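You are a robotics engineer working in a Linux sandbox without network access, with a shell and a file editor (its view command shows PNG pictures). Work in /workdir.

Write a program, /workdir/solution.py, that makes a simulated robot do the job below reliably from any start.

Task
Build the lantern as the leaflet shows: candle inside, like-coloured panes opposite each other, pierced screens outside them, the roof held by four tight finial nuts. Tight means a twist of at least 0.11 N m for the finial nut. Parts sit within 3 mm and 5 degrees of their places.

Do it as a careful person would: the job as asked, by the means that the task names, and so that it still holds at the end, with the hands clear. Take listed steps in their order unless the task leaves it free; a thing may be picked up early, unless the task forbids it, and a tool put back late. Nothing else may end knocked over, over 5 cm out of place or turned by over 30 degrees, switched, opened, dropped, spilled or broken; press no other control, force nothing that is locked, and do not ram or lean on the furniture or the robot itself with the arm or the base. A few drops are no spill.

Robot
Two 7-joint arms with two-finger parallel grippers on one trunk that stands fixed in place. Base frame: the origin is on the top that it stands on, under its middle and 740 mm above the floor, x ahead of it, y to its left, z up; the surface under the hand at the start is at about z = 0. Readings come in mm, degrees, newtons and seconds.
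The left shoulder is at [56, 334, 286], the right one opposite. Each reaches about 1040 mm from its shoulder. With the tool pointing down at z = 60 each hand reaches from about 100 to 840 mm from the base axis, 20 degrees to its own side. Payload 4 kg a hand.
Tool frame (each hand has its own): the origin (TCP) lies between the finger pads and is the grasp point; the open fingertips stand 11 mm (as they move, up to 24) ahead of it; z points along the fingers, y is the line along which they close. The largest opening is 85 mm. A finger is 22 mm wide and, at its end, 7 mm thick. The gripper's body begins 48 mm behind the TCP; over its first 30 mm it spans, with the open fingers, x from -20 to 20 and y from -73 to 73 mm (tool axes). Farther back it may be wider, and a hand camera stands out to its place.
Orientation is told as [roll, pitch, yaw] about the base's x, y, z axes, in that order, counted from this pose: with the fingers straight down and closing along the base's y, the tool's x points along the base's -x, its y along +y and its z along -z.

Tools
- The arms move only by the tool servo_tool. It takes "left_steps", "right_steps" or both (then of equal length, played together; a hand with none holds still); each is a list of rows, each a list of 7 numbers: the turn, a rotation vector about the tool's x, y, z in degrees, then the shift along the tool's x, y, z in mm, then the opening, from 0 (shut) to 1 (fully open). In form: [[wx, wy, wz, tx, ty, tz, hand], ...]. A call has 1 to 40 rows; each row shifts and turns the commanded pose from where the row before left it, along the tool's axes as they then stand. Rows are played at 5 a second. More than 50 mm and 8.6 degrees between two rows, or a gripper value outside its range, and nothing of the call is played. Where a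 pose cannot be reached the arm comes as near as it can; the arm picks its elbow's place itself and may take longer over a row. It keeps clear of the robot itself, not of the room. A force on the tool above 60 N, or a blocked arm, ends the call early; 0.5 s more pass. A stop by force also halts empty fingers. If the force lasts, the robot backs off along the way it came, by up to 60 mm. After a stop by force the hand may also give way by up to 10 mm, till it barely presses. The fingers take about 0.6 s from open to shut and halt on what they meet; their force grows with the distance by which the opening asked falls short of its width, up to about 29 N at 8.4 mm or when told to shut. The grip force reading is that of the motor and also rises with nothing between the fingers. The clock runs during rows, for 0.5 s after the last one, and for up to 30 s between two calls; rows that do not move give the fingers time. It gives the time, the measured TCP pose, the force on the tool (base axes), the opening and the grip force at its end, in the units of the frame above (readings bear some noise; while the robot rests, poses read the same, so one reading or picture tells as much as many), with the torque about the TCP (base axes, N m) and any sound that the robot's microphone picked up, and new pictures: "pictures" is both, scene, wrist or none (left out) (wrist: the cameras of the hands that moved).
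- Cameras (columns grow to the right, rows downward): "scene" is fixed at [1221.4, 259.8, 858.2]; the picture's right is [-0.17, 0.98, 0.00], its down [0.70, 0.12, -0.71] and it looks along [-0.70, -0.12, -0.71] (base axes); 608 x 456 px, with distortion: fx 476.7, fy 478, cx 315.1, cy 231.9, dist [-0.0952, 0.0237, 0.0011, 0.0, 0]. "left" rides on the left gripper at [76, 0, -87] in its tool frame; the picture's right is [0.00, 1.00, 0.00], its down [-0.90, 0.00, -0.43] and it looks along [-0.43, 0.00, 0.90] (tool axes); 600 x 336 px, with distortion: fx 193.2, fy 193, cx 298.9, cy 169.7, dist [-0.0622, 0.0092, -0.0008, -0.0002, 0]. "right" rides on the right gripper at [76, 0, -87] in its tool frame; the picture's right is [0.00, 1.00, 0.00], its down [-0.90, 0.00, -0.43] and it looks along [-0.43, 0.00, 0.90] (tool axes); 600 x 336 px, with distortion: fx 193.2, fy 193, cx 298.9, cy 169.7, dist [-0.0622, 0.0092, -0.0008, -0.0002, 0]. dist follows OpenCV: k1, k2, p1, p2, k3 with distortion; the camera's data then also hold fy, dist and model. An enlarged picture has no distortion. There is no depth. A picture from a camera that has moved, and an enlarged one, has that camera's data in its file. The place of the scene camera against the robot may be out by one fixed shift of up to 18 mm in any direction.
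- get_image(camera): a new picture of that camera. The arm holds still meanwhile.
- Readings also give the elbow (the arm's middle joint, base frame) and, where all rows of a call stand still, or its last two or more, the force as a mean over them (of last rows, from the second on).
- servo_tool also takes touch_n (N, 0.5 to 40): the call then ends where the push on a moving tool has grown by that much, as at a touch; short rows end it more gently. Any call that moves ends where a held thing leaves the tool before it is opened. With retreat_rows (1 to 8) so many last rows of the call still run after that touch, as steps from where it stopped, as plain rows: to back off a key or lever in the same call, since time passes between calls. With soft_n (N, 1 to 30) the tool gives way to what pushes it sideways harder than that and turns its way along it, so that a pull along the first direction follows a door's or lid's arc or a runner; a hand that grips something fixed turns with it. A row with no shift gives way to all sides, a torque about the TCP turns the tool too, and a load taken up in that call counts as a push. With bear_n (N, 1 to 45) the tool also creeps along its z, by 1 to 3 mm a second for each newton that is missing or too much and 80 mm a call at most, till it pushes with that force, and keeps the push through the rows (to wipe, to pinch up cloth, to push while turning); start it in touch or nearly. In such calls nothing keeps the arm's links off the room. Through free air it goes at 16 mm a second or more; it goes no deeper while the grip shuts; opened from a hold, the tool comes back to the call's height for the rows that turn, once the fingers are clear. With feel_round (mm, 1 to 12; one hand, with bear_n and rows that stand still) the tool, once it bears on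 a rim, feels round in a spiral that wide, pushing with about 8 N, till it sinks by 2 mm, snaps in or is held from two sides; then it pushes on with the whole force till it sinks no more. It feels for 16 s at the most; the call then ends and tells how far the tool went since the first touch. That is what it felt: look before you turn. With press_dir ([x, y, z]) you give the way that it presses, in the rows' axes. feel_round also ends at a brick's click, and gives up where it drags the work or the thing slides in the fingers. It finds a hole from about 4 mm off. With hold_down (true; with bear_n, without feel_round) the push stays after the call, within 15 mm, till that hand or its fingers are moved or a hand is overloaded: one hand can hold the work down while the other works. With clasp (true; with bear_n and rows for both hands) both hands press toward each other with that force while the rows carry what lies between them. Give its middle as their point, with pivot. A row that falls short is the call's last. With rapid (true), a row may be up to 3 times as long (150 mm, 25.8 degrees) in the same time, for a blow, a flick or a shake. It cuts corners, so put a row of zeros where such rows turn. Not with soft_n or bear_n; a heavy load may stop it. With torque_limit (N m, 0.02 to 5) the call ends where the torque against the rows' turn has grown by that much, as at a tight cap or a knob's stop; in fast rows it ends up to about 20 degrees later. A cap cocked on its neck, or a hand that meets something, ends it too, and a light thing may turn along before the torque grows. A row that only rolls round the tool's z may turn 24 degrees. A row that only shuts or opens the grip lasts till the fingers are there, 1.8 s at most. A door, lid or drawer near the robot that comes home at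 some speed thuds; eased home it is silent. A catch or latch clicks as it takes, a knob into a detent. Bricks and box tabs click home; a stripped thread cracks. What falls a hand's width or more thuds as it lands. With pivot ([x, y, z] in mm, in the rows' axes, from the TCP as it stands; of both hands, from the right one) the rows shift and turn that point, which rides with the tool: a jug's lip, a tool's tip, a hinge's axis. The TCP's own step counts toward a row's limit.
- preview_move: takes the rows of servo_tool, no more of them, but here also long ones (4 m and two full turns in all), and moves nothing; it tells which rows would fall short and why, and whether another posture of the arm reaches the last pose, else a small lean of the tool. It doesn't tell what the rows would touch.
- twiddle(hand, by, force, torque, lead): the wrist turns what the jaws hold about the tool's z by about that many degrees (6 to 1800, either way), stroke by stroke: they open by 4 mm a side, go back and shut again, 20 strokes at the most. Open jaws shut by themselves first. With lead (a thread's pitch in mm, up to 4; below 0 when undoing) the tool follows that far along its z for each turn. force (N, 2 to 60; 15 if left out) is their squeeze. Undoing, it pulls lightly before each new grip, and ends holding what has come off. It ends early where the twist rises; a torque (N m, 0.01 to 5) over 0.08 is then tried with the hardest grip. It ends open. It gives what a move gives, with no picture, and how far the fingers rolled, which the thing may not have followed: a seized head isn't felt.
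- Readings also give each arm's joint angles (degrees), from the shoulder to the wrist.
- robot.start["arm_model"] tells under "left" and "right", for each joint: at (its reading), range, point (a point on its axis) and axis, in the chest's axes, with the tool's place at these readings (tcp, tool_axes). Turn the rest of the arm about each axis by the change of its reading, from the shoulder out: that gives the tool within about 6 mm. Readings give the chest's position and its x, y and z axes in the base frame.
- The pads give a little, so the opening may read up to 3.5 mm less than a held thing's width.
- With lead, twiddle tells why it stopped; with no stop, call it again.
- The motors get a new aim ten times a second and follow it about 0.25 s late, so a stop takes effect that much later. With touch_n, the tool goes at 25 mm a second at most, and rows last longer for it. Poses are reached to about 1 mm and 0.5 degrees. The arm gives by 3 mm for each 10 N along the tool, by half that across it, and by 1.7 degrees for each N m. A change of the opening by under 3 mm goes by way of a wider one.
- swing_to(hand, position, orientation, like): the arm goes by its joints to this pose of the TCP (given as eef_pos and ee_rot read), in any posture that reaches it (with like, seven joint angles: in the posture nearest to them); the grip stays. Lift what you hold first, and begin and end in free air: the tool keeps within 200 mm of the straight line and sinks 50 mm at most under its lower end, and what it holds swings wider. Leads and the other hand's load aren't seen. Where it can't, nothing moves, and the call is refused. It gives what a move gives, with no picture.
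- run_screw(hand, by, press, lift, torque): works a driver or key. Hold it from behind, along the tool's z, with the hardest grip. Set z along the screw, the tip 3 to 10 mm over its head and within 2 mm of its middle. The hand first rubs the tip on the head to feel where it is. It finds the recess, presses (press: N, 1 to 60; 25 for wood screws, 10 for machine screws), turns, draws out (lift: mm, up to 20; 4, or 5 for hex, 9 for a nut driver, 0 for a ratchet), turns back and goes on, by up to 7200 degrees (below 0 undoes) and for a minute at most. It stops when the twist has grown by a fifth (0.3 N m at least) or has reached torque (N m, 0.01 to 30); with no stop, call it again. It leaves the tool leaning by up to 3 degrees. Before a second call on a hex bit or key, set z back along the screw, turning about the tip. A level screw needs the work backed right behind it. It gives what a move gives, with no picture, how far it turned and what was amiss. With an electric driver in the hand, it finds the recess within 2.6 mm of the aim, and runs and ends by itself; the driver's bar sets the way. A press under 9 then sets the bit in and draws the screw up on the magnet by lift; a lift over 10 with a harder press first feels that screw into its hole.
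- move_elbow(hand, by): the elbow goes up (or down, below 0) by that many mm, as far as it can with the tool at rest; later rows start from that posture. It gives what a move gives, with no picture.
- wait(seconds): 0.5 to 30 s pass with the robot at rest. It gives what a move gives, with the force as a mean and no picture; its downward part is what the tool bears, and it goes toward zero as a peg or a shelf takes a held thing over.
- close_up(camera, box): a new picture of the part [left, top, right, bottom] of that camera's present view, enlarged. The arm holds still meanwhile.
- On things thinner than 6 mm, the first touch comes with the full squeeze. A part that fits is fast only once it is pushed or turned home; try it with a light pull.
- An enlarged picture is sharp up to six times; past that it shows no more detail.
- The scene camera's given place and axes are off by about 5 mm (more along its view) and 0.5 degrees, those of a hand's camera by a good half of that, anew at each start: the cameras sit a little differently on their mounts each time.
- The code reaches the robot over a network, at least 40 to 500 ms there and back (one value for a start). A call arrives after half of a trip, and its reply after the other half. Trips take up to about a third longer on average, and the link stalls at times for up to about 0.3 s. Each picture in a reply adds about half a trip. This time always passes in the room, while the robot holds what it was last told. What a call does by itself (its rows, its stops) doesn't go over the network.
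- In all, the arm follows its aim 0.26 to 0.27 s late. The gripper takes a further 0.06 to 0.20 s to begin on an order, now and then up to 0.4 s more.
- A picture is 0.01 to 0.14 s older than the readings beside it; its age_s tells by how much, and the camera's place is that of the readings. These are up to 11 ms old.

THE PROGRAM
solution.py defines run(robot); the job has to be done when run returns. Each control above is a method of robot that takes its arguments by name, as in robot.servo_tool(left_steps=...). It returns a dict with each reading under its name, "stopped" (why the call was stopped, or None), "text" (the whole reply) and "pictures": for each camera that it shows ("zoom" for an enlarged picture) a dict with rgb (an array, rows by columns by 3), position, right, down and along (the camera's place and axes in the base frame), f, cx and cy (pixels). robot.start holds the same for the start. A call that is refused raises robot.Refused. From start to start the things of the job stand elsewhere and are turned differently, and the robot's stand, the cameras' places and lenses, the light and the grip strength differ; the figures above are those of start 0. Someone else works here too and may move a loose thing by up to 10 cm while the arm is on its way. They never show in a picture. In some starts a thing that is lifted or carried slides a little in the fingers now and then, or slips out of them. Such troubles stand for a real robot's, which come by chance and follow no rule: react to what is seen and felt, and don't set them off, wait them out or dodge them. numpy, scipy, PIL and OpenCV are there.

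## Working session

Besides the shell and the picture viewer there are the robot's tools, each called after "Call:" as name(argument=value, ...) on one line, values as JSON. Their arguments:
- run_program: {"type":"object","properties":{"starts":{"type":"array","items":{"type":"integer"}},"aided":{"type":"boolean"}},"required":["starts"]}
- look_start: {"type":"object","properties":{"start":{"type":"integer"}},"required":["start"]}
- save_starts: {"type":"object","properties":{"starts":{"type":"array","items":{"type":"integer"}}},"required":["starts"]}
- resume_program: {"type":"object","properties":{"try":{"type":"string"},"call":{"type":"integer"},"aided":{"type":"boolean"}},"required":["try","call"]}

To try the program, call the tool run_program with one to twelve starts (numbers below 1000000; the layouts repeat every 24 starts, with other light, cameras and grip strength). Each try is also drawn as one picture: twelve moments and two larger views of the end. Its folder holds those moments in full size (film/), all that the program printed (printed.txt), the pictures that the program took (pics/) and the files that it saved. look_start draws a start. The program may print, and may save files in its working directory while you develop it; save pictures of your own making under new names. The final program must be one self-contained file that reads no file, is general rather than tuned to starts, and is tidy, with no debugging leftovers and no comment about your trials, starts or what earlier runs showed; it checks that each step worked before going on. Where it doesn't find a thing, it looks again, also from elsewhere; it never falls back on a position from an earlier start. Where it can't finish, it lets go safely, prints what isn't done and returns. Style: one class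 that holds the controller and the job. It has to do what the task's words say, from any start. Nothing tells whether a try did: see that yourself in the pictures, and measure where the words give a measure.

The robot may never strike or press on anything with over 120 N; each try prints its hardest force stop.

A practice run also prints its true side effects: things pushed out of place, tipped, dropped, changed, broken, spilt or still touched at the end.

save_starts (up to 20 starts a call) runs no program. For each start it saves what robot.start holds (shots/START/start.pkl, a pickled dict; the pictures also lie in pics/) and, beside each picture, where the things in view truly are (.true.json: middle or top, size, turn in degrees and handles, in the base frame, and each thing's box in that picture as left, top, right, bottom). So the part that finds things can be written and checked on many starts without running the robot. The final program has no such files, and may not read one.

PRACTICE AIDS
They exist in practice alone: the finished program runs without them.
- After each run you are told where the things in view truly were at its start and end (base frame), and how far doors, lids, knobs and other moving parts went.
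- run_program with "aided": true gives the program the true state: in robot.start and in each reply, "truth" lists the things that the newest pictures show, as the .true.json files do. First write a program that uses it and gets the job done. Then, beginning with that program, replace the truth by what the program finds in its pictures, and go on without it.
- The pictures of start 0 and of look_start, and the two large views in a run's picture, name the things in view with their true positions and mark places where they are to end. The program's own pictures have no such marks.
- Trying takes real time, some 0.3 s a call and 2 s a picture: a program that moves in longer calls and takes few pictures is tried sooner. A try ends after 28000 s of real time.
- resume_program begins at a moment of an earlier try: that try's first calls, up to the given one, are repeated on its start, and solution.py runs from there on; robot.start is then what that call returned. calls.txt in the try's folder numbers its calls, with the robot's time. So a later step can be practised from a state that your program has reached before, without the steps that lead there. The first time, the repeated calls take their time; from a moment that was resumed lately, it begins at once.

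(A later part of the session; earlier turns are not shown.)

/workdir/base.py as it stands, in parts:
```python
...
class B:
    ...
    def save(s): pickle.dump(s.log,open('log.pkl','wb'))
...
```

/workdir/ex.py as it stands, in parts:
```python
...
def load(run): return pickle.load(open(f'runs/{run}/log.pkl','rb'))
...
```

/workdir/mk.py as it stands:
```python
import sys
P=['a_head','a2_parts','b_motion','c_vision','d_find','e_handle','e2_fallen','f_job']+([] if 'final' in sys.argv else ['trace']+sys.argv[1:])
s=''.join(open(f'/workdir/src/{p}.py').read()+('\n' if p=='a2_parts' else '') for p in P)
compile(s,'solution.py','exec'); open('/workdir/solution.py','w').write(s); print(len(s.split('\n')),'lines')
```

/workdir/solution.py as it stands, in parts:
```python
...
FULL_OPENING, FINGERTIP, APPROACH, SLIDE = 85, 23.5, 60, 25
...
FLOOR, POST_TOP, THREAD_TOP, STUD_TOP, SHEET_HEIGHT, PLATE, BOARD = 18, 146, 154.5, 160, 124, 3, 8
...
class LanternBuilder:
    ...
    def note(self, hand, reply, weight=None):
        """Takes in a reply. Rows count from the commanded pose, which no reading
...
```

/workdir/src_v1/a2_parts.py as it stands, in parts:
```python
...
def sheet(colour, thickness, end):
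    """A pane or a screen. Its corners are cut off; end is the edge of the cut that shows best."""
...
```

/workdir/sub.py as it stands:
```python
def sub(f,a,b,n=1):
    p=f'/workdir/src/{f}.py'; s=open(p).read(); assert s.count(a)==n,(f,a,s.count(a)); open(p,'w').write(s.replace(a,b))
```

```bash
cd /workdir; for d in runs/035_* runs/037_*; do echo "== $d"; grep -v "practice drop\|meet\|pinch at" $d/printed.txt | cut -c1-170; done
```

```text
== runs/035_start2
  toppled True 106 purple pane [(90, [30.0, 33.0], 1)]
OK purple pane 1 after 1 upside down 0
  toppled True 242 screen [(90, [0.0, 2.0], 306)]
TROUBLE 242 no finger gets under the screen
FAILED screen 3
  toppled True 264 screen [(93, [0.0, 12.0], 1), (90, [0.0, 2.0], 331)]
TROUBLE 268 the left arm could not get to [ 222. -267.   87.]
  toppled True 278 screen [(93, [0.0, 12.0], 1), (90, [0.0, 2.0], 331)]
OK screen 4 after 2 upside down 0
   #339 901s servo l [439.3, 400.5, 376.1] [0.1, 0.1, 180.0] o 0.1 F [0.5, 0.5, 0.4] J [27 12 48 84 -9 88 21] 339 calls
== runs/035_start3
  toppled True 110 purple pane [(94, [0.0, 29.0], 1)]
TROUBLE 146 the fingers missed the purple pane
  toppled True 156 purple pane [(93, [0.0, 12.0], 1)]
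TROUBLE 194 the fingers missed the purple pane
  toppled True 204 purple pane [(93, [0.0, 12.0], 2)]
TROUBLE 242 the fingers missed the purple pane
  toppled True 252 purple pane [(94, [0.0, 12.0], 1)]
TROUBLE 288 the fingers missed the purple pane
FAILED purple pane 1
  toppled True 328 screen [(95, [0.0, 25.0], 140)]
TROUBLE 328 no finger gets under the screen
FAILED screen 1
  toppled False 387 screen [(91, [0.0, 38.0], 214), (94, [1.0, 24.0], 269)]
TROUBLE 387 not found
FAILED screen 4
   #389 913s servo r [340.3, -370.3, 374.2] [-0.1, -0.1, 179.8] o 85.3 F [-0.3, -0.5, 0.1] J [-36  -4 -26  97  -2  86  11] 389 calls
== runs/035_start4
  toppled True 87 orange pane [(68, [0.0, 49.0], 1)]
OK orange pane 2 after 1 upside down 0
  toppled True 187 purple pane [(90, [30.0, 33.0], 0)]
OK purple pane 2 after 1 upside down 0
  toppled True 311 screen [(27, [30.0, 142.0], 2)]
TROUBLE 338 the fingers missed the screen
  toppled True 348 screen [(90, [30.0, 32.0], 2)]
TROUBLE 388 row 1 steps farther than a row can; nothing moved
TROUBLE 396 the right arm could not get to [ 298. -249.  313.]
TROUBLE 404 the right arm could not get to [ 298. -249.  313.]
FAILED screen 3
row 1 steps farther than a row can; nothing moved 411 calls
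== runs/035_start6
  toppled False 86 orange pane [(91, [0.0, 13.0], 137)]
TROUBLE 86 not found
FAILED orange pane 2
  toppled True 165 screen [(112, [0.0, 49.0], 1)]
OK screen 2 after 1 upside down 0
  toppled True 241 screen [(51, [8.0, 88.0], 0)]
TROUBLE 281 the screen can't be made out in the fingers
  toppled True 297 screen [(90, [30.0, 32.0], 2)]
OK screen 3 after 2 upside down 1
   #352 871s servo l [438.6, 401.8, 377.5] [0.2, -0.2, -179.8] o 0.0 F [0.5, -0.8, 0.7] J [-16  10  -6  82   1  88  10] 352 calls
== runs/035_start7
  toppled True 67 orange pane [(50, [8.0, 91.0], 0)]
TROUBLE 130 row 1 steps farther than a row can; nothing moved
  toppled False 143 orange pane [(42, [284.0, 414.0], 339)]
TROUBLE 143 not found
FAILED orange pane 1
TROUBLE 158 the right arm was stopped on its way
  toppled True 178 orange pane [(94, [0.0, 13.0], 1), (90, [0.0, 3.0], 275)]
TROUBLE 178 no finger gets under the orange pane
FAILED orange pane 2
TROUBLE 195 the left arm could not get to [471.  46. 213.]
  toppled False 212 purple pane []
TROUBLE 212 not found
FAILED purple pane 1
TROUBLE 226 the right arm was stopped on its way
  toppled False 243 purple pane []
TROUBLE 243 not found
FAILED purple pane 2
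TROUBLE 260 the screen can't be taken where it is
  toppled False 272 screen []
TROUBLE 272 not found
FAILED screen 1
TROUBLE 288 the screen can't be taken where it is
  toppled False 300 screen []
TROUBLE 300 not found
FAILED screen 2
  toppled True 326 screen [(28, [27.0, 141.0], 0)]
TROUBLE 327 the left arm could not get to [440. 400. 376.]
  toppled True 340 screen [(28, [27.0, 141.0], 0)]
TROUBLE 341 the left arm could not get to [440. 400. 376.]
  toppled True 354 screen [(28, [27.0, 141.0], 0)]
TROUBLE 355 the left arm could not get to [440. 400. 376.]
  toppled True 368 screen [(28, [27.0, 141.0], 1)]
TROUBLE 369 the left arm could not get to [440. 400. 376.]
FAILED screen 3
TROUBLE 378 the screen has been moved
  toppled True 390 screen [(28, [27.0, 141.0], 1)]
TROUBLE 391 the left arm could not get to [440. 400. 376.]
  toppled True 403 screen [(28, [27.0, 141.0], 0)]
TROUBLE 404 the left arm could not get to [440. 400. 376.]
  toppled True 417 screen [(28, [27.0, 141.0], 1)]
TROUBLE 418 the left arm could not get to [440. 400. 376.]
  toppled True 431 screen [(28, [27.0, 141.0], 1)]
TROUBLE 432 the left arm could not get to [440. 400. 376.]
FAILED screen 4
   #437 1778s swing r [340.2, -370.1, 375.6] [0.0, -0.1, 179.9] o 85.1 F [0.5, -0.6, -0.1] J [-5 -4  3 98  0 86  8] hardest press of base, trunk or arm so far: 92 N | sto
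== runs/035_start8
  toppled True 106 purple pane [(94, [0.0, 13.0], 1)]
TROUBLE 106 no finger gets under the purple pane
FAILED purple pane 1
  toppled True 147 screen [(94, [0.0, 12.0], 1)]
TROUBLE 185 the fingers missed the screen
  toppled True 196 screen [(94, [0.0, 12.0], 1)]
TROUBLE 235 the fingers missed the screen
  toppled True 245 screen [(94, [0.0, 12.0], 1)]
TROUBLE 282 the fingers missed the screen
  toppled True 292 screen [(94, [0.0, 11.0], 1)]
TROUBLE 331 the fingers missed the screen
FAILED screen 1
  toppled True 371 screen [(30, [30.0, 138.0], 1), (94, [0.0, 11.0], 238)]
TROUBLE 403 the screen can't be made out in the fingers
  toppled False 419 screen [(47, [6.0, 135.0], 31), (94, [0.0, 11.0], 245)]
TROUBLE 419 not found
FAILED screen 3
   #422 1042s swing r [340.2, -370.3, 375.8] [0.3, -0.1, -179.8] o 85.4 F [-0.5, 0.2, -0.2] J [-9 -4  0 98  0 86  8] 422 calls
== runs/037_start1
  toppled True 67 orange pane [(50, [8.0, 91.0], 1)]
OK orange pane 1 after 1 upside down 0
  toppled True 148 orange pane [(74, [0.0, 41.0], 1)]
TROUBLE 155 the fingers don't get round the orange pane
  toppled True 166 orange pane [(74, [0.0, 41.0], 1)]
OK orange pane 2 after 2 upside down 1
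TROUBLE 275 the screen can't be taken where it is
  toppled False 285 screen []
TROUBLE 285 not found
FAILED screen 1
TROUBLE 300 the screen can't be taken where it is
  toppled False 310 screen []
TROUBLE 310 not found
FAILED screen 2
TROUBLE 324 the screen can't be taken where it is
  toppled False 334 screen []
TROUBLE 334 not found
FAILED screen 3
  toppled True 366 screen [(51, [8.0, 88.0], 0)]
TROUBLE 368 the left arm could not get to [ 372. -149.  126.]
  toppled True 379 screen [(51, [8.0, 88.0], 1)]
TROUBLE 385 the fingers don't get round the screen
  toppled True 395 screen [(51, [8.0, 88.0], 0)]
TROUBLE 400 the left arm could not get to [ 387. -163.  126.]
FAILED screen 4
   #402 1112s servo r [340.2, -369.8, 375.6] [-0.2, -0.1, 179.7] o 85.0 F [-0.2, 0.1, -0.4] J [-7 -4  2 98  0 86  8] 402 calls
== runs/037_start10
  toppled True 124 purple pane [(90, [30.0, 33.0], 1)]
OK purple pane 2 after 1 upside down 0
  toppled False 195 screen [(90, [0.0, 42.0], 164)]
TROUBLE 195 not found
FAILED screen 1
  toppled True 217 screen [(96, [18.0, 34.0], 1), (90, [0.0, 42.0], 157)]
OK screen 2 after 1 upside down 0
   #272 699s servo l [441.1, 400.0, 376.8] [0.0, -0.2, -179.9] o 0.0 F [0.3, 0.0, 0.8] J [16 11 34 83 -6 88 17] 272 calls
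== runs/037_start11
  toppled True 124 purple pane [(111, [0.0, 48.0], 1)]
OK purple pane 2 after 1 upside down 0
  toppled True 256 screen [(93, [0.0, 12.0], 2)]
TROUBLE 256 no finger gets under the screen
FAILED screen 4
   #258 635s servo r [339.7, -370.3, 374.4] [-0.1, -0.1, 179.9] o 85.3 F [0.1, -0.2, -0.6] J [-2 -4  6 98  0 86  8] 258 calls
== runs/037_start12
  toppled True 67 orange pane [(28, [29.0, 141.0], 1)]
OK orange pane 1 after 1 upside down 0
  toppled True 186 purple pane [(90, [30.0, 33.0], 1)]
OK purple pane 2 after 1 upside down 0
  toppled True 310 screen [(28, [27.0, 140.0], 1)]
OK screen 3 after 1 upside down 0
   #357 845s servo l [438.8, 399.4, 376.1] [0.3, 0.1, 179.7] o 0.1 F [0.5, -0.8, -0.4] J [-7 10  4 83 -1 87 12] 357 calls
== runs/037_start4
  toppled False 68 orange pane [(3, [8.0, 132.0], 32)]
TROUBLE 68 not found
FAILED orange pane 1
TROUBLE 99 the fingers missed the purple pane
  toppled False 109 purple pane []
TROUBLE 109 not found
FAILED purple pane 1
  toppled True 188 screen [(90, [30.0, 32.0], 2)]
OK screen 3 after 1 upside down 0
  toppled True 258 screen [(94, [0.0, 12.0], 2)]
TROUBLE 258 no finger gets under the screen
FAILED screen 4
   #260 814s servo r [339.5, -370.0, 374.7] [0.1, 0.0, -180.0] o 84.7 F [0.3, -0.9, -0.1] J [-24  -4 -14  98  -1  86  10] 260 calls
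== runs/037_start5
TROUBLE 70 the orange pane can't be taken where it is
  toppled True 80 orange pane []
  toppled False 121 orange pane [(3, [240.0, 369.0], 633)]
TROUBLE 121 not found
FAILED orange pane 2
  toppled True 219 screen [(90, [30.0, 32.0], 2)]
OK screen 3 after 1 upside down 0
   #272 694s servo l [441.0, 398.1, 377.1] [0.1, 0.3, -179.8] o 0.0 F [-0.1, 0.0, 1.0] J [-15  10  -6  83   1  87   9] 272 calls
== runs/037_start7
  toppled False 86 orange pane []
TROUBLE 86 not found
FAILED orange pane 2
  toppled False 184 screen [(90, [30.0, 32.0], 123)]
TROUBLE 184 not found
FAILED screen 3
   #186 508s servo r [340.1, -370.5, 375.0] [-0.1, -0.1, 180.0] o 85.0 F [0.1, 0.2, -0.1] J [-42  -4 -31  97  -2  86  12] 186 calls
== runs/037_start9
  toppled True 105 purple pane [(94, [0.0, 13.0], 2)]
TROUBLE 105 no finger gets under the purple pane
FAILED purple pane 1
  toppled True 127 purple pane [(90, [30.0, 33.0], 1), (94, [0.0, 13.0], 108)]
OK purple pane 2 after 1 upside down 0
  toppled True 237 screen [(28, [27.0, 138.0], 1)]
OK screen 2 after 1 upside down 0
   #287 722s servo l [439.9, 400.0, 375.1] [0.1, 0.1, -179.9] o 0.0 F [0.4, 0.1, 0.8] J [10 10 25 84 -4 87 15] 287 calls
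```

```bash
cd /workdir; python3 - <<'E'
from sub import sub
sub('a_head', "from functools import partial\n", "from contextlib import suppress\nfrom functools import partial\n")
sub('b_motion', """            self.note(hand, self.robot.swing_to(
                hand=hand, position=place.tolist(), orientation=[0, 0, 180], like=usual))
""", """            for _ in range(3):
                with suppress(self.robot.Refused):
                    self.note(hand, self.robot.swing_to(
                        hand=hand, position=place.tolist(), orientation=[0, 0, 180], like=usual))
                    return
        if stuck:
            raise RuntimeError(f"the {hand} arm is stuck")
""")
sub('f_job', "(0, 3.5, SHEET_HEIGHT + FINGERTIP)", "(0, 2.7, SHEET_HEIGHT + FINGERTIP)")
sub('f_job', "for attempt in range(3):", "for attempt in range(5):")
sub('f_job', "if self.load[hand] and attempt == 2:", "if self.load[hand] and attempt > 1:")
sub('f_job', """        for _ in range(6):
            try:
                step()""", """        for _ in range(8):
            try:
                step()""")
sub('e2_fallen', 'f"the fingers missed the {sheet.kind}"', 'f"the {sheet.kind} did not come up with the fingers"')
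E
python3 mk.py final; diff final_v9.py solution.py; awk 'length>120' solution.py; cp solution.py final_v10.py; cp -r src src_v10; python3 -c "import solution"
```

```text
1386 lines
5a6
> from contextlib import suppress
420,421c421,427
<             self.note(hand, self.robot.swing_to(
<                 hand=hand, position=place.tolist(), orientation=[0, 0, 180], like=usual))
---
>             for _ in range(3):
>                 with suppress(self.robot.Refused):
>                     self.note(hand, self.robot.swing_to(
>                         hand=hand, position=place.tolist(), orientation=[0, 0, 180], like=usual))
>                     return
>         if stuck:
>             raise RuntimeError(f"the {hand} arm is stuck")
1037c1043
<             raise RuntimeError(f"the fingers missed the {sheet.kind}")
---
>             raise RuntimeError(f"the {sheet.kind} did not come up with the fingers")
1224c1230
<         edge = carry(self.frame.pose @ slot, (0, 3.5, SHEET_HEIGHT + FINGERTIP))
---
>         edge = carry(self.frame.pose @ slot, (0, 2.7, SHEET_HEIGHT + FINGERTIP))
1330c1336
<             for attempt in range(3):
---
>             for attempt in range(5):
1334c1340
<                     if self.load[hand] and attempt == 2:
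---
>                     if self.load[hand] and attempt > 1:
1359c1365
<         for _ in range(6):
---
>         for _ in range(8):
```

Call:
run_program(starts=[116,117,118,119,120,121,122,123,124,125,126,127])

```text
start 116: the program ran to its end; ended at 1527 s after 433 calls; force stops 0; side effects: none; picture: runs/041_start116/film.png
truly, at the start (base frame, mm): lantern frame middle [466.0, 46.0, 80.0], turned -72.0 degrees; pierced screen middle [257.0, -236.0, 70.0], turned -44.0 degrees; pierced screen middle [293.0, -198.0, 70.0], turned -44.0 degrees; pierced screen middle [329.0, -161.0, 70.0], turned -44.0 degrees; pierced screen middle [365.0, -123.0, 70.0], turned -44.0 degrees; orange pane middle [164.0, -145.0, 70.0], turned -44.0 degrees; purple pane middle [200.0, -107.0, 70.0], turned -44.0 degrees; orange pane middle [236.0, -70.0, 70.0], turned -44.0 degrees; purple pane middle [272.0, -32.0, 70.0], turned -44.0 degrees; pillar candle middle [785.0, 368.0, 43.0], turned -132.0 degrees; lantern roof middle [554.0, 248.0, 48.0], turned -63.0 degrees; finial nut middle [666.0, 62.0, 23.0], turned 130.0 degrees; finial nut middle [745.0, 140.0, 23.0], turned 26.0 degrees; finial nut middle [714.0, 214.0, 23.0], turned -31.0 degrees; finial nut middle [858.0, 261.0, 15.0], turned -116.0 degrees; lantern sheet board middle [265.0, -134.0, 15.0], turned 46.0 degrees
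truly, at the end (base frame, mm): lantern frame middle [467.0, 46.0, 80.0], turned -72.0 degrees; pierced screen middle [522.0, 64.0, 80.0], turned -72.0 degrees; pierced screen middle [485.0, -10.0, 80.0], turned -162.0 degrees; pierced screen middle [411.0, 28.0, 80.0], turned -72.0 degrees; pierced screen middle [449.0, 101.0, 80.0], turned -162.0 degrees; orange pane middle [483.0, -3.0, 80.0], turned -162.0 degrees; purple pane middle [515.0, 61.0, 80.0], turned -72.0 degrees; orange pane middle [452.0, 94.0, 80.0], turned -162.0 degrees; purple pane middle [419.0, 30.0, 80.0], turned -72.0 degrees; pillar candle middle [468.0, 44.0, 61.0], turned 146.0 degrees; lantern roof middle [467.0, 45.0, 186.0], turned -72.0 degrees; finial nut middle [501.0, 114.0, 164.0], turned 112.0 degrees; finial nut middle [399.0, 80.0, 164.0], turned 61.0 degrees; finial nut middle [432.0, -23.0, 164.0], turned -60.0 degrees; finial nut middle [535.0, 11.0, 164.0], turned -176.0 degrees; lantern leaflet middle [455.0, 497.0, 133.0], turned 32.0 degrees
The lantern is built.

start 117: the program ran to its end; ended at 1676 s after 453 calls; force stops 0; side effects: none; picture: runs/041_start117/film.png
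truly, at the start (base frame, mm): lantern frame middle [491.0, 35.0, 80.0], turned -70.0 degrees; pierced screen middle [268.0, -246.0, 70.0], turned -49.0 degrees; pierced screen middle [307.0, -212.0, 70.0], turned -49.0 degrees; pierced screen middle [347.0, -178.0, 70.0], turned -49.0 degrees; pierced screen middle [386.0, -144.0, 70.0], turned -49.0 degrees; orange pane middle [184.0, -147.0, 70.0], turned -49.0 degrees; purple pane middle [223.0, -113.0, 70.0], turned -49.0 degrees; orange pane middle [263.0, -79.0, 70.0], turned -49.0 degrees; purple pane middle [302.0, -45.0, 70.0], turned -49.0 degrees; pillar candle middle [617.0, 361.0, 51.0], turned -172.0 degrees; lantern roof middle [573.0, 233.0, 48.0], turned -135.0 degrees; finial nut middle [697.0, 49.0, 15.0], turned -172.0 degrees; finial nut middle [759.0, 107.0, 15.0], turned 43.0 degrees; finial nut middle [701.0, 243.0, 23.0], turned 119.0 degrees; finial nut middle [772.0, 321.0, 15.0], turned 89.0 degrees; lantern leaflet middle [477.0, 486.0, 133.0], turned 58.0 degrees
truly, at the end (base frame, mm): lantern frame middle [491.0, 37.0, 80.0], turned -68.0 degrees; pierced screen middle [545.0, 59.0, 80.0], turned -68.0 degrees; pierced screen middle [513.0, -17.0, 80.0], turned -158.0 degrees; pierced screen middle [438.0, 15.0, 80.0], turned -68.0 degrees; pierced screen middle [469.0, 90.0, 80.0], turned -158.0 degrees; orange pane middle [511.0, -10.0, 80.0], turned -158.0 degrees; orange pane middle [471.0, 84.0, 80.0], turned -158.0 degrees; purple pane middle [444.0, 18.0, 80.0], turned -68.0 degrees; pillar candle middle [491.0, 37.0, 61.0], turned -180.0 degrees; lantern roof middle [492.0, 38.0, 186.0], turned -158.0 degrees; finial nut middle [462.0, -34.0, 164.0], turned 113.0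 degrees; finial nut middle [562.0, 7.0, 164.0], turned 97.0 degrees; finial nut middle [521.0, 107.0, 164.0], turned 98.0 degrees; finial nut middle [421.0, 66.0, 164.0], turned 42.0 degrees; lantern leaflet middle [477.0, 486.0, 133.0], turned 58.0 degrees; lantern sheet board middle [284.0, -146.0, 15.0], turned 40.0 degrees
nut 3: the nut has been moved
The lantern is built.

start 118: the program ran to its end; ended at 1927 s after 631 calls; force stops 0; side effects: none; picture: runs/041_start118/film.png
truly, at the start (base frame, mm): lantern frame middle [425.0, 25.0, 80.0], turned 65.0 degrees; pierced screen middle [269.0, -240.0, 70.0], turned -45.0 degrees; pierced screen middle [306.0, -203.0, 70.0], turned -45.0 degrees; pierced screen middle [343.0, -166.0, 70.0], turned -45.0 degrees; pierced screen middle [380.0, -129.0, 70.0], turned -45.0 degrees; orange pane middle [178.0, -147.0, 70.0], turned -45.0 degrees; purple pane middle [215.0, -110.0, 70.0], turned -45.0 degrees; orange pane middle [252.0, -73.0, 70.0], turned -45.0 degrees; purple pane middle [289.0, -37.0, 70.0], turned -45.0 degrees; pillar candle middle [784.0, 406.0, 22.0], turned -52.0 degrees; lantern roof middle [578.0, 241.0, 48.0], turned 44.0 degrees; finial nut middle [621.0, 32.0, 15.0], turned -116.0 degrees; finial nut middle [719.0, 229.0, 23.0], turned -87.0 degrees; finial nut middle [770.0, 120.0, 15.0], turned -121.0 degrees; finial nut middle [777.0, 287.0, 23.0], turned 93.0 degrees; lantern sheet board middle [279.0, -138.0, 15.0], turned 45.0 degrees
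truly, at the end (base frame, mm): lantern frame middle [425.0, 25.0, 80.0], turned 68.0 degrees; pierced screen middle [447.0, 79.0, 80.0], turned 158.0 degrees; pierced screen middle [478.0, 3.0, 80.0], turned -112.0 degrees; pierced screen middle [403.0, -28.0, 80.0], turned 158.0 degrees; pierced screen middle [371.0, 47.0, 80.0], turned -112.0 degrees; orange pane middle [472.0, 6.0, 80.0], turned -112.0 degrees; purple pane middle [444.0, 73.0, 80.0], turned 158.0 degrees; orange pane middle [379.0, 45.0, 80.0], turned -112.0 degrees; purple pane middle [406.0, -22.0, 80.0], turned 158.0 degrees; pillar candle middle [426.0, 25.0, 61.0], turned -104.0 degrees; lantern roof middle [425.0, 26.0, 186.0], turned 68.0 degrees; finial nut middle [395.0, 95.0, 164.0], turned -90.0 degrees; finial nut middle [454.0, -45.0, 164.0], turned -169.0 degrees; finial nut middle [495.0, 55.0, 164.0], turned -80.0 degrees; finial nut middle [354.0, -5.0, 164.0], turned 43.0 degrees; lantern leaflet middle [457.0, 476.0, 133.0], turned 48.0 degrees
the candle: the fingers missed the candle
the candle: the fingers missed the candle
nut 2: the nut has been moved
nut 4: the nut slipped out of the fingers
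The lantern is built.

start 119: the program ran to its end; ended at 1504 s after 408 calls; force stops 0; side effects: none; picture: runs/041_start119/film.png
truly, at the start (base frame, mm): lantern frame middle [484.0, -5.0, 80.0], turned 90.0 degrees; pierced screen middle [280.0, -240.0, 70.0], turned -40.0 degrees; pierced screen middle [313.0, -201.0, 70.0], turned -40.0 degrees; pierced screen middle [347.0, -161.0, 70.0], turned -40.0 degrees; pierced screen middle [381.0, -122.0, 70.0], turned -40.0 degrees; orange pane middle [181.0, -155.0, 70.0], turned -40.0 degrees; purple pane middle [215.0, -115.0, 70.0], turned -40.0 degrees; orange pane middle [249.0, -76.0, 70.0], turned -40.0 degrees; purple pane middle [283.0, -36.0, 70.0], turned -40.0 degrees; pillar candle middle [714.0, 387.0, 43.0], turned -113.0 degrees; lantern roof middle [557.0, 237.0, 48.0], turned -139.0 degrees; finial nut middle [600.0, 144.0, 23.0], turned -54.0 degrees; finial nut middle [707.0, 37.0, 15.0], turned -108.0 degrees; finial nut middle [710.0, 132.0, 23.0], turned -13.0 degrees; finial nut middle [815.0, 242.0, 15.0], turned 157.0 degrees; lantern leaflet middle [469.0, 468.0, 133.0], turned 51.0 degrees
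truly, at the end (base frame, mm): lantern frame middle [485.0, -6.0, 80.0], turned 90.0 degrees; pierced screen middle [543.0, -6.0, 80.0], turned -90.0 degrees; pierced screen middle [486.0, -65.0, 80.0], turned -180.0 degrees; pierced screen middle [427.0, -7.0, 80.0], turned -90.0 degrees; pierced screen middle [485.0, 51.0, 80.0], turned -179.0 degrees; orange pane middle [486.0, -58.0, 80.0], turned -180.0 degrees; purple pane middle [435.0, -6.0, 80.0], turned -90.0 degrees; pillar candle middle [485.0, -7.0, 61.0], turned -139.0 degrees; lantern roof middle [484.0, -7.0, 186.0], turned -180.0 degrees; finial nut middle [539.0, 48.0, 164.0], turned -17.0 degrees; finial nut middle [431.0, 47.0, 164.0], turned -111.0 degrees; finial nut middle [432.0, -61.0, 164.0], turned -30.0 degrees; finial nut middle [540.0, -60.0, 164.0], turned 119.0 degrees; lantern leaflet middle [469.0, 468.0, 133.0], turned 51.0 degrees; lantern sheet board middle [280.0, -140.0, 15.0], turned 49.0 degrees
The lantern is built.

start 120: the program ran to its end; ended at 1686 s after 451 calls; force stops 0; side effects: none; picture: runs/041_start120/film.png
truly, at the start (base frame, mm): lantern frame middle [372.0, 148.0, 80.0], turned -17.0 degrees; pierced screen middle [281.0, -242.0, 70.0], turned -42.0 degrees; pierced screen middle [316.0, -203.0, 70.0], turned -42.0 degrees; pierced screen middle [351.0, -164.0, 70.0], turned -42.0 degrees; pierced screen middle [386.0, -126.0, 70.0], turned -42.0 degrees; orange pane middle [185.0, -154.0, 70.0], turned -42.0 degrees; purple pane middle [220.0, -115.0, 70.0], turned -42.0 degrees; orange pane middle [255.0, -77.0, 70.0], turned -42.0 degrees; purple pane middle [290.0, -38.0, 70.0], turned -42.0 degrees; pillar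 candle middle [726.0, 308.0, 51.0], turned -8.0 degrees; lantern roof middle [572.0, 276.0, 48.0], turned -139.0 degrees; finial nut middle [558.0, 141.0, 15.0], turned 70.0 degrees; finial nut middle [603.0, 2.0, 15.0], turned -34.0 degrees; finial nut middle [755.0, 163.0, 23.0], turned 25.0 degrees; finial nut middle [785.0, 102.0, 15.0], turned 142.0 degrees; lantern leaflet middle [498.0, 502.0, 133.0], turned 52.0 degrees
truly, at the end (base frame, mm): lantern frame middle [369.0, 151.0, 80.0], turned -15.0 degrees; pierced screen middle [383.0, 207.0, 80.0], turned 165.0 degrees; pierced screen middle [424.0, 136.0, 80.0], turned -105.0 degrees; pierced screen middle [353.0, 95.0, 80.0], turned 165.0 degrees; pierced screen middle [313.0, 167.0, 80.0], turned -105.0 degrees; orange pane middle [418.0, 138.0, 80.0], turned -105.0 degrees; orange pane middle [320.0, 164.0, 80.0], turned -105.0 degrees; purple pane middle [355.0, 101.0, 80.0], turned 165.0 degrees; pillar candle middle [367.0, 151.0, 61.0], turned -54.0 degrees; lantern roof middle [368.0, 152.0, 186.0], turned -106.0 degrees; finial nut middle [331.0, 218.0, 164.0], turned 89.0 degrees; finial nut middle [406.0, 85.0, 164.0], turned -26.0 degrees; finial nut middle [302.0, 113.0, 164.0], turned -78.0 degrees; finial nut middle [435.0, 189.0, 164.0], turned -158.0 degrees; lantern leaflet middle [498.0, 502.0, 133.0], turned 52.0 degrees; lantern sheet board middle [286.0, -140.0, 15.0], turned 48.0 degrees
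nut 3: the nut has been moved
The lantern is built.

start 121: the program ran to its end; ended at 1788 s after 500 calls; force stops 0; side effects: none; picture: runs/041_start121/film.png
truly, at the start (base frame, mm): lantern frame middle [374.0, 62.0, 80.0], turned 142.0 degrees; pierced screen middle [269.0, -240.0, 70.0], turned -45.0 degrees; pierced screen middle [306.0, -203.0, 70.0], turned -45.0 degrees; pierced screen middle [343.0, -166.0, 70.0], turned -45.0 degrees; pierced screen middle [380.0, -129.0, 70.0], turned -45.0 degrees; orange pane middle [178.0, -147.0, 70.0], turned -45.0 degrees; purple pane middle [215.0, -110.0, 70.0], turned -45.0 degrees; orange pane middle [252.0, -74.0, 70.0], turned -45.0 degrees; purple pane middle [289.0, -37.0, 70.0], turned -45.0 degrees; pillar candle middle [724.0, 387.0, 43.0], turned 26.0 degrees; lantern roof middle [584.0, 252.0, 48.0], turned -139.0 degrees; finial nut middle [621.0, 148.0, 23.0], turned -164.0 degrees; finial nut middle [777.0, 107.0, 10.0], turned 125.0 degrees; finial nut middle [720.0, 251.0, 23.0], turned 136.0 degrees; finial nut middle [831.0, 285.0, 15.0], turned -144.0 degrees; lantern leaflet middle [487.0, 484.0, 133.0], turned 36.0 degrees
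truly, at the end (base frame, mm): lantern frame middle [373.0, 62.0, 80.0], turned 142.0 degrees; pierced screen middle [409.0, 108.0, 80.0], turned -38.0 degrees; pierced screen middle [418.0, 26.0, 80.0], turned -128.0 degrees; pierced screen middle [336.0, 17.0, 80.0], turned -38.0 degrees; pierced screen middle [328.0, 98.0, 80.0], turned -128.0 degrees; orange pane middle [413.0, 30.0, 80.0], turned -129.0 degrees; purple pane middle [404.0, 102.0, 80.0], turned -38.0 degrees; purple pane middle [341.0, 23.0, 80.0], turned -38.0 degrees; pillar candle middle [372.0, 63.0, 61.0], turned -12.0 degrees; lantern roof middle [374.0, 63.0, 186.0], turned -129.0 degrees; finial nut middle [364.0, 138.0, 164.0], turned -160.0 degrees; finial nut middle [297.0, 53.0, 164.0], turned 170.0 degrees; finial nut middle [382.0, -14.0, 164.0], turned 79.0 degrees; finial nut middle [449.0, 71.0, 164.0], turned 129.0 degrees; lantern leaflet middle [487.0, 484.0, 133.0], turned 36.0 degrees; lantern sheet board middle [277.0, -141.0, 15.0], turned 44.0 degrees
nut 3: the nut has been moved
The lantern is built.

start 122: the program ran to its end; ended at 1548 s after 419 calls; force stops 0; side effects: none; picture: runs/041_start122/film.png
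truly, at the start (base frame, mm): lantern frame middle [361.0, 145.0, 80.0], turned -149.0 degrees; pierced screen middle [255.0, -233.0, 70.0], turned -53.0 degrees; pierced screen middle [296.0, -201.0, 70.0], turned -53.0 degrees; pierced screen middle [338.0, -170.0, 70.0], turned -53.0 degrees; pierced screen middle [379.0, -138.0, 70.0], turned -53.0 degrees; orange pane middle [177.0, -129.0, 70.0], turned -53.0 degrees; purple pane middle [218.0, -97.0, 70.0], turned -53.0 degrees; orange pane middle [260.0, -66.0, 70.0], turned -53.0 degrees; purple pane middle [301.0, -34.0, 70.0], turned -53.0 degrees; pillar candle middle [692.0, 426.0, 22.0], turned -42.0 degrees; lantern roof middle [562.0, 237.0, 48.0], turned -131.0 degrees; finial nut middle [717.0, 60.0, 15.0], turned 168.0 degrees; finial nut middle [700.0, 132.0, 23.0], turned -173.0 degrees; finial nut middle [689.0, 225.0, 23.0], turned -125.0 degrees; finial nut middle [786.0, 129.0, 15.0], turned -117.0 degrees; lantern sheet board middle [278.0, -133.0, 15.0], turned 37.0 degrees
truly, at the end (base frame, mm): lantern frame middle [360.0, 145.0, 80.0], turned -150.0 degrees; pierced screen middle [410.0, 174.0, 80.0], turned -60.0 degrees; pierced screen middle [388.0, 96.0, 80.0], turned -150.0 degrees; pierced screen middle [309.0, 116.0, 80.0], turned -60.0 degrees; pierced screen middle [331.0, 196.0, 80.0], turned -150.0 degrees; orange pane middle [385.0, 102.0, 80.0], turned -150.0 degrees; purple pane middle [404.0, 172.0, 80.0], turned -59.0 degrees; orange pane middle [335.0, 189.0, 80.0], turned -150.0 degrees; purple pane middle [316.0, 120.0, 80.0], turned -60.0 degrees; pillar candle middle [359.0, 145.0, 61.0], turned -104.0 degrees; lantern roof middle [361.0, 146.0, 186.0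], turned -150.0 degrees; finial nut middle [286.0, 164.0, 164.0], turned 137.0 degrees; finial nut middle [340.0, 71.0, 164.0], turned -175.0 degrees; finial nut middle [379.0, 219.0, 164.0], turned -137.0 degrees; finial nut middle [434.0, 126.0, 164.0], turned -122.0 degrees; lantern leaflet middle [469.0, 519.0, 133.0], turned 37.0 degrees
The lantern is built.

start 123: the program ran to its end; ended at 1578 s after 417 calls; force stops 0; side effects: none; picture: runs/041_start123/film.png
truly, at the start (base frame, mm): lantern frame middle [503.0, -29.0, 80.0], turned -153.0 degrees; pierced screen middle [266.0, -231.0, 70.0], turned -45.0 degrees; pierced screen middle [303.0, -194.0, 70.0], turned -45.0 degrees; pierced screen middle [340.0, -158.0, 70.0], turned -45.0 degrees; pierced screen middle [376.0, -121.0, 70.0], turned -45.0 degrees; orange pane middle [175.0, -138.0, 70.0], turned -45.0 degrees; purple pane middle [212.0, -101.0, 70.0], turned -45.0 degrees; orange pane middle [249.0, -65.0, 70.0], turned -45.0 degrees; purple pane middle [285.0, -28.0, 70.0], turned -45.0 degrees; pillar candle middle [746.0, 437.0, 22.0], turned -59.0 degrees; lantern roof middle [587.0, 257.0, 48.0], turned -143.0 degrees; finial nut middle [470.0, 160.0, 15.0], turned -19.0 degrees; finial nut middle [658.0, 118.0, 23.0], turned 50.0 degrees; finial nut middle [763.0, 170.0, 23.0], turned 95.0 degrees; finial nut middle [711.0, 268.0, 23.0], turned 108.0 degrees; lantern sheet board middle [276.0, -129.0, 15.0], turned 45.0 degrees
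truly, at the end (base frame, mm): lantern frame middle [503.0, -29.0, 80.0], turned -152.0 degrees; pierced screen middle [553.0, -2.0, 80.0], turned -61.0 degrees; pierced screen middle [530.0, -80.0, 80.0], turned -151.0 degrees; pierced screen middle [452.0, -56.0, 80.0], turned -62.0 degrees; pierced screen middle [475.0, 22.0, 80.0], turned -152.0 degrees; orange pane middle [527.0, -73.0, 80.0], turned -152.0 degrees; purple pane middle [547.0, -6.0, 80.0], turned -62.0 degrees; orange pane middle [479.0, 15.0, 80.0], turned -151.0 degrees; purple pane middle [457.0, -53.0, 80.0], turned -62.0 degrees; lantern roof middle [503.0, -28.0, 186.0], turned -151.0 degrees; finial nut middle [524.0, 44.0, 164.0], turned -2.0 degrees; finial nut middle [481.0, -102.0, 164.0], turned 48.0 degrees; finial nut middle [576.0, -51.0, 164.0], turned 112.0 degrees; finial nut middle [429.0, -7.0, 164.0], turned 51.0 degrees; lantern leaflet middle [514.0, 493.0, 133.0], turned 44.0 degrees; lantern sheet board middle [272.0, -134.0, 15.0], turned 44.0 degrees
The lantern is built.

start 124: the program ran to its end; ended at 1778 s after 551 calls; force stops 0; side effects: none; picture: runs/041_start124/film.png
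truly, at the start (base frame, mm): lantern frame middle [355.0, 122.0, 80.0], turned -1.0 degrees; pierced screen middle [226.0, -207.0, 70.0], turned -41.0 degrees; pierced screen middle [260.0, -167.0, 70.0], turned -41.0 degrees; pierced screen middle [294.0, -128.0, 70.0], turned -41.0 degrees; pierced screen middle [328.0, -89.0, 70.0], turned -41.0 degrees; orange pane middle [129.0, -120.0, 70.0], turned -41.0 degrees; purple pane middle [163.0, -81.0, 70.0], turned -41.0 degrees; orange pane middle [197.0, -42.0, 70.0], turned -41.0 degrees; purple pane middle [231.0, -3.0, 70.0], turned -41.0 degrees; pillar candle middle [747.0, 410.0, 22.0], turned 129.0 degrees; lantern roof middle [535.0, 264.0, 48.0], turned 14.0 degrees; finial nut middle [500.0, -19.0, 15.0], turned -126.0 degrees; finial nut middle [695.0, 93.0, 15.0], turned -139.0 degrees; finial nut middle [676.0, 198.0, 23.0], turned 17.0 degrees; finial nut middle [757.0, 177.0, 15.0], turned 29.0 degrees; lantern leaflet middle [417.0, 527.0, 133.0], turned 47.0 degrees
truly, at the end (base frame, mm): lantern frame middle [354.0, 123.0, 80.0], turned -4.0 degrees; pierced screen middle [357.0, 182.0, 80.0], turned 176.0 degrees; pierced screen middle [412.0, 119.0, 80.0], turned -94.0 degrees; pierced screen middle [351.0, 66.0, 80.0], turned 176.0 degrees; pierced screen middle [296.0, 127.0, 80.0], turned -94.0 degrees; orange pane middle [405.0, 120.0, 80.0], turned -94.0 degrees; purple pane middle [351.0, 72.0, 80.0], turned 176.0 degrees; pillar candle middle [354.0, 124.0, 61.0], turned -28.0 degrees; lantern roof middle [353.0, 123.0, 186.0], turned -4.0 degrees; finial nut middle [304.0, 181.0, 164.0], turned -98.0 degrees; finial nut middle [296.0, 73.0, 164.0], turned 176.0 degrees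; finial nut middle [404.0, 66.0, 164.0], turned -11.0 degrees; finial nut middle [411.0, 174.0, 164.0], turned -111.0 degrees; lantern leaflet middle [417.0, 527.0, 133.0], turned 47.0 degrees; lantern roof board middle [602.0, 280.0, 4.0], turned 43.0 degrees
the candle: the candle has been moved
orange pane 1: the orange pane slipped out of the fingers
nut 1: the nut slipped out of the fingers
nut 4: the nut slipped out of the fingers
The lantern is built.

start 125: the program ran to its end; ended at 1530 s after 429 calls; force stops 0; side effects: none; picture: runs/041_start125/film.png
truly, at the start (base frame, mm): lantern frame middle [422.0, 49.0, 80.0], turned -104.0 degrees; pierced screen middle [187.0, -180.0, 70.0], turned -43.0 degrees; pierced screen middle [223.0, -142.0, 70.0], turned -43.0 degrees; pierced screen middle [259.0, -104.0, 70.0], turned -43.0 degrees; pierced screen middle [294.0, -67.0, 70.0], turned -43.0 degrees; orange pane middle [94.0, -90.0, 70.0], turned -43.0 degrees; purple pane middle [129.0, -52.0, 70.0], turned -43.0 degrees; orange pane middle [165.0, -15.0, 70.0], turned -43.0 degrees; purple pane middle [200.0, 23.0, 70.0], turned -43.0 degrees; pillar candle middle [563.0, 416.0, 51.0], turned -158.0 degrees; lantern roof middle [502.0, 304.0, 48.0], turned -135.0 degrees; finial nut middle [549.0, 115.0, 11.0], turned 137.0 degrees; finial nut middle [622.0, 178.0, 23.0], turned 38.0 degrees; finial nut middle [682.0, 162.0, 15.0], turned 119.0 degrees; finial nut middle [716.0, 376.0, 15.0], turned -36.0 degrees; lantern roof board middle [569.0, 294.0, 4.0], turned 45.0 degrees
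truly, at the end (base frame, mm): lantern frame middle [422.0, 49.0, 80.0], turned -103.0 degrees; pierced screen middle [435.0, 106.0, 80.0], turned 167.0 degrees; pierced screen middle [478.0, 35.0, 80.0], turned -104.0 degrees; pierced screen middle [409.0, -7.0, 80.0], turned 167.0 degrees; pierced screen middle [367.0, 62.0, 80.0], turned -103.0 degrees; orange pane middle [472.0, 37.0, 80.0], turned -103.0 degrees; purple pane middle [411.0, 0.0, 80.0], turned 167.0 degrees; pillar candle middle [421.0, 50.0, 61.0], turned 158.0 degrees; lantern roof middle [422.0, 50.0, 186.0], turned -103.0 degrees; finial nut middle [382.0, 114.0, 164.0], turned -140.0 degrees; finial nut middle [463.0, -16.0, 164.0], turned 25.0 degrees; finial nut middle [358.0, 9.0, 164.0], turned 66.0 degrees; finial nut middle [487.0, 89.0, 164.0], turned -19.0 degrees; lantern leaflet middle [404.0, 594.0, 133.0], turned 34.0 degrees; lantern roof board middle [569.0, 294.0, 4.0], turned 45.0 degrees
The lantern is built.

start 126: the program ran to its end; ended at 1581 s after 460 calls; force stops 0; side effects: none; picture: runs/041_start126/film.png
truly, at the start (base frame, mm): lantern frame middle [373.0, 111.0, 80.0], turned -161.0 degrees; pierced screen middle [254.0, -237.0, 70.0], turned -50.0 degrees; pierced screen middle [294.0, -204.0, 70.0], turned -50.0 degrees; pierced screen middle [334.0, -171.0, 70.0], turned -50.0 degrees; pierced screen middle [375.0, -138.0, 70.0], turned -50.0 degrees; orange pane middle [172.0, -136.0, 70.0], turned -50.0 degrees; purple pane middle [212.0, -103.0, 70.0], turned -50.0 degrees; orange pane middle [252.0, -70.0, 70.0], turned -50.0 degrees; purple pane middle [293.0, -37.0, 70.0], turned -50.0 degrees; pillar candle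 middle [760.0, 387.0, 22.0], turned 130.0 degrees; lantern roof middle [618.0, 260.0, 48.0], turned 42.0 degrees; finial nut middle [605.0, 0.0, 15.0], turned 13.0 degrees; finial nut middle [681.0, 149.0, 23.0], turned -136.0 degrees; finial nut middle [769.0, 135.0, 15.0], turned 133.0 degrees; finial nut middle [847.0, 166.0, 15.0], turned 94.0 degrees; lantern leaflet middle [471.0, 487.0, 133.0], turned 57.0 degrees
truly, at the end (base frame, mm): lantern frame middle [373.0, 111.0, 80.0], turned -161.0 degrees; pierced screen middle [428.0, 130.0, 80.0], turned -71.0 degrees; pierced screen middle [392.0, 56.0, 80.0], turned -161.0 degrees; pierced screen middle [318.0, 92.0, 80.0], turned -71.0 degrees; pierced screen middle [354.0, 166.0, 80.0], turned -161.0 degrees; orange pane middle [389.0, 63.0, 80.0], turned -161.0 degrees; purple pane middle [421.0, 128.0, 80.0], turned -71.0 degrees; purple pane middle [325.0, 94.0, 80.0], turned -71.0 degrees; pillar candle middle [373.0, 111.0, 61.0], turned -151.0 degrees; lantern roof middle [373.0, 111.0, 186.0], turned 19.0 degrees; finial nut middle [406.0, 180.0, 164.0], turned 12.0 degrees; finial nut middle [339.0, 42.0, 164.0], turned -152.0 degrees; finial nut middle [304.0, 144.0, 164.0], turned 166.0 degrees; finial nut middle [441.0, 78.0, 164.0], turned 56.0 degrees; lantern leaflet middle [471.0, 487.0, 133.0], turned 57.0 degrees; lantern sheet board middle [273.0, -137.0, 15.0], turned 40.0 degrees
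nut 3: the nut has been moved
The lantern is built.

start 127: the program ran to its end; ended at 1578 s after 412 calls; force stops 0; side effects: none; picture: runs/041_start127/film.png
truly, at the start (base frame, mm): lantern frame middle [453.0, 42.0, 80.0], turned 18.0 degrees; pierced screen middle [222.0, -191.0, 70.0], turned -48.0 degrees; pierced screen middle [261.0, -156.0, 70.0], turned -48.0 degrees; pierced screen middle [300.0, -121.0, 70.0], turned -48.0 degrees; pierced screen middle [338.0, -87.0, 70.0], turned -48.0 degrees; orange pane middle [136.0, -94.0, 70.0], turned -48.0 degrees; purple pane middle [175.0, -59.0, 70.0], turned -48.0 degrees; orange pane middle [214.0, -24.0, 70.0], turned -48.0 degrees; purple pane middle [252.0, 11.0, 70.0], turned -48.0 degrees; pillar candle middle [695.0, 452.0, 22.0], turned -40.0 degrees; lantern roof middle [538.0, 273.0, 48.0], turned -136.0 degrees; finial nut middle [618.0, 91.0, 23.0], turned 24.0 degrees; finial nut middle [637.0, 143.0, 23.0], turned 173.0 degrees; finial nut middle [654.0, 233.0, 23.0], turned 24.0 degrees; finial nut middle [775.0, 325.0, 15.0], turned -1.0 degrees; lantern leaflet middle [463.0, 523.0, 133.0], turned 44.0 degrees
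truly, at the end (base frame, mm): lantern frame middle [453.0, 42.0, 80.0], turned 18.0 degrees; pierced screen middle [508.0, 59.0, 80.0], turned -72.0 degrees; pierced screen middle [471.0, -14.0, 80.0], turned -162.0 degrees; pierced screen middle [398.0, 24.0, 80.0], turned -72.0 degrees; pierced screen middle [435.0, 97.0, 80.0], turned -162.0 degrees; orange pane middle [468.0, -6.0, 80.0], turned -162.0 degrees; purple pane middle [501.0, 57.0, 80.0], turned -72.0 degrees; purple pane middle [405.0, 27.0, 80.0], turned -72.0 degrees; pillar candle middle [453.0, 41.0, 61.0], turned 9.0 degrees; lantern roof middle [454.0, 42.0, 186.0], turned -162.0 degrees; finial nut middle [385.0, 76.0, 164.0], turned 24.0 degrees; finial nut middle [418.0, -26.0, 164.0], turned 161.0 degrees; finial nut middle [488.0, 110.0, 164.0], turned 0.0 degrees; finial nut middle [521.0, 7.0, 164.0], turned -15.0 degrees; lantern leaflet middle [463.0, 523.0, 133.0], turned 44.0 degrees; lantern roof board middle [605.0, 261.0, 4.0], turned 44.0 degrees
The lantern is built.
```

```bash
cd /workdir; cmp solution.py final_v10.py && echo same; ls runs/041_start118 runs/041_start118/film; ls runs/041_start118/pics | head -90 | tr '\n' ' '; python3 - <<'E'
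from PIL import Image, ImageDraw
ss=range(116,128)
sheet=Image.new("RGB",(4*500,3*375))
for i,s in enumerate(ss):
    im=Image.open(f"runs/041_start{s}/film.png").convert("RGB").crop((53,600,587,1000)).resize((500,375),Image.LANCZOS)
    ImageDraw.Draw(im).text((5,5),f"start {s}",fill=(0,255,255))
    sheet.paste(im,((i%4)*500,(i//4)*375))
sheet.save("/tmp/ends_41.png")
E
sed -n 46,135p runs/041_start118/calls.txt | awk '{printf "%s:%s ", $1, substr($4,1,5)}'
```

```text
same
runs/041_start118:
calls.txt
film
film.png
pics
printed.txt
solution.py

runs/041_start118/film:
00_0s.png
01_52s.png
02_101s.png
03_169s.png
04_268s.png
05_419s.png
06_575s.png
07_751s.png
08_987s.png
09_1269s.png
10_1598s.png
11_1927s.png
000_left.json 000_left.png 000_right.json 000_right.png 000_scene.json 000_scene.png 006_zoom.json 006_zoom.png 008_zoom.json 008_zoom.png 011_zoom.json 011_zoom.png 013_zoom.json 013_zoom.png 016_zoom.json 016_zoom.png 018_zoom.json 018_zoom.png 020_zoom.json 020_zoom.png 023_zoom.json 023_zoom.png 025_zoom.json 025_zoom.png 028_zoom.json 028_zoom.png 030_zoom.json 030_zoom.png 033_zoom.json 033_zoom.png 035_zoom.json 035_zoom.png 038_zoom.json 038_zoom.png 042_zoom.json 042_zoom.png 044_zoom.json 044_zoom.png 047_zoom.json 047_zoom.png 049_zoom.json 049_zoom.png 052_zoom.json 052_zoom.png 055_zoom.json 055_zoom.png 057_zoom.json 057_zoom.png 059_zoom.json 059_zoom.png 063_zoom.json 063_zoom.png 066_zoom.json 066_zoom.png 071_zoom.json 071_zoom.png 076_zoom.json 076_zoom.png 078_zoom.json 078_zoom.png 082_zoom.json 082_zoom.png 095_zoom.json 095_zoom.png 104_zoom.json 104_zoom.png 106_zoom.json 106_zoom.png 111_zoom.json 111_zoom.png 115_zoom.json 115_zoom.png 118_zoom.json 118_zoom.png 122_zoom.json 122_zoom.png 134_zoom.json 134_zoom.png 142_zoom.json 142_zoom.png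 144_zoom.json 144_zoom.png 146_zoom.json 146_zoom.png 148_zoom.json 148_zoom.png 151_zoom.json 151_zoom.png 153_zoom.json 153_zoom.png 46:servo 47:close 48:servo 49:servo 50:close 51:servo 52:close 53:servo 54:move_ 55:servo 56:close 57:servo 58:servo 59:servo 60:close 61:servo 62:close 63:servo 64:servo 65:close 66:servo 67:servo 68:servo 69:servo 70:servo 71:servo 72:servo 73:move_ 74:servo 75:close 76:servo 77:servo 78:servo 79:servo 80:servo 81:servo 82:close 83:servo 84:close 85:servo 86:move_ 87:servo 88:close 89:servo 90:servo 91:servo 92:close 93:servo 94:close 95:servo 96:servo 97:close 98:servo 99:servo 100:servo 101:servo 102:servo 103:servo 104:servo 105:move_ 106:servo 107:close 108:servo 109:servo 110:servo 111:servo 112:servo 113:servo 114:close 115:servo 116:close 117:servo 118:close 119:servo 120:close 121:servo 122:close 123:servo 124:close 125:servo 126:close 127:servo 128:close 129:servo 130:close 131:servo 132:close 133:servo 134:close 135:servo 
```

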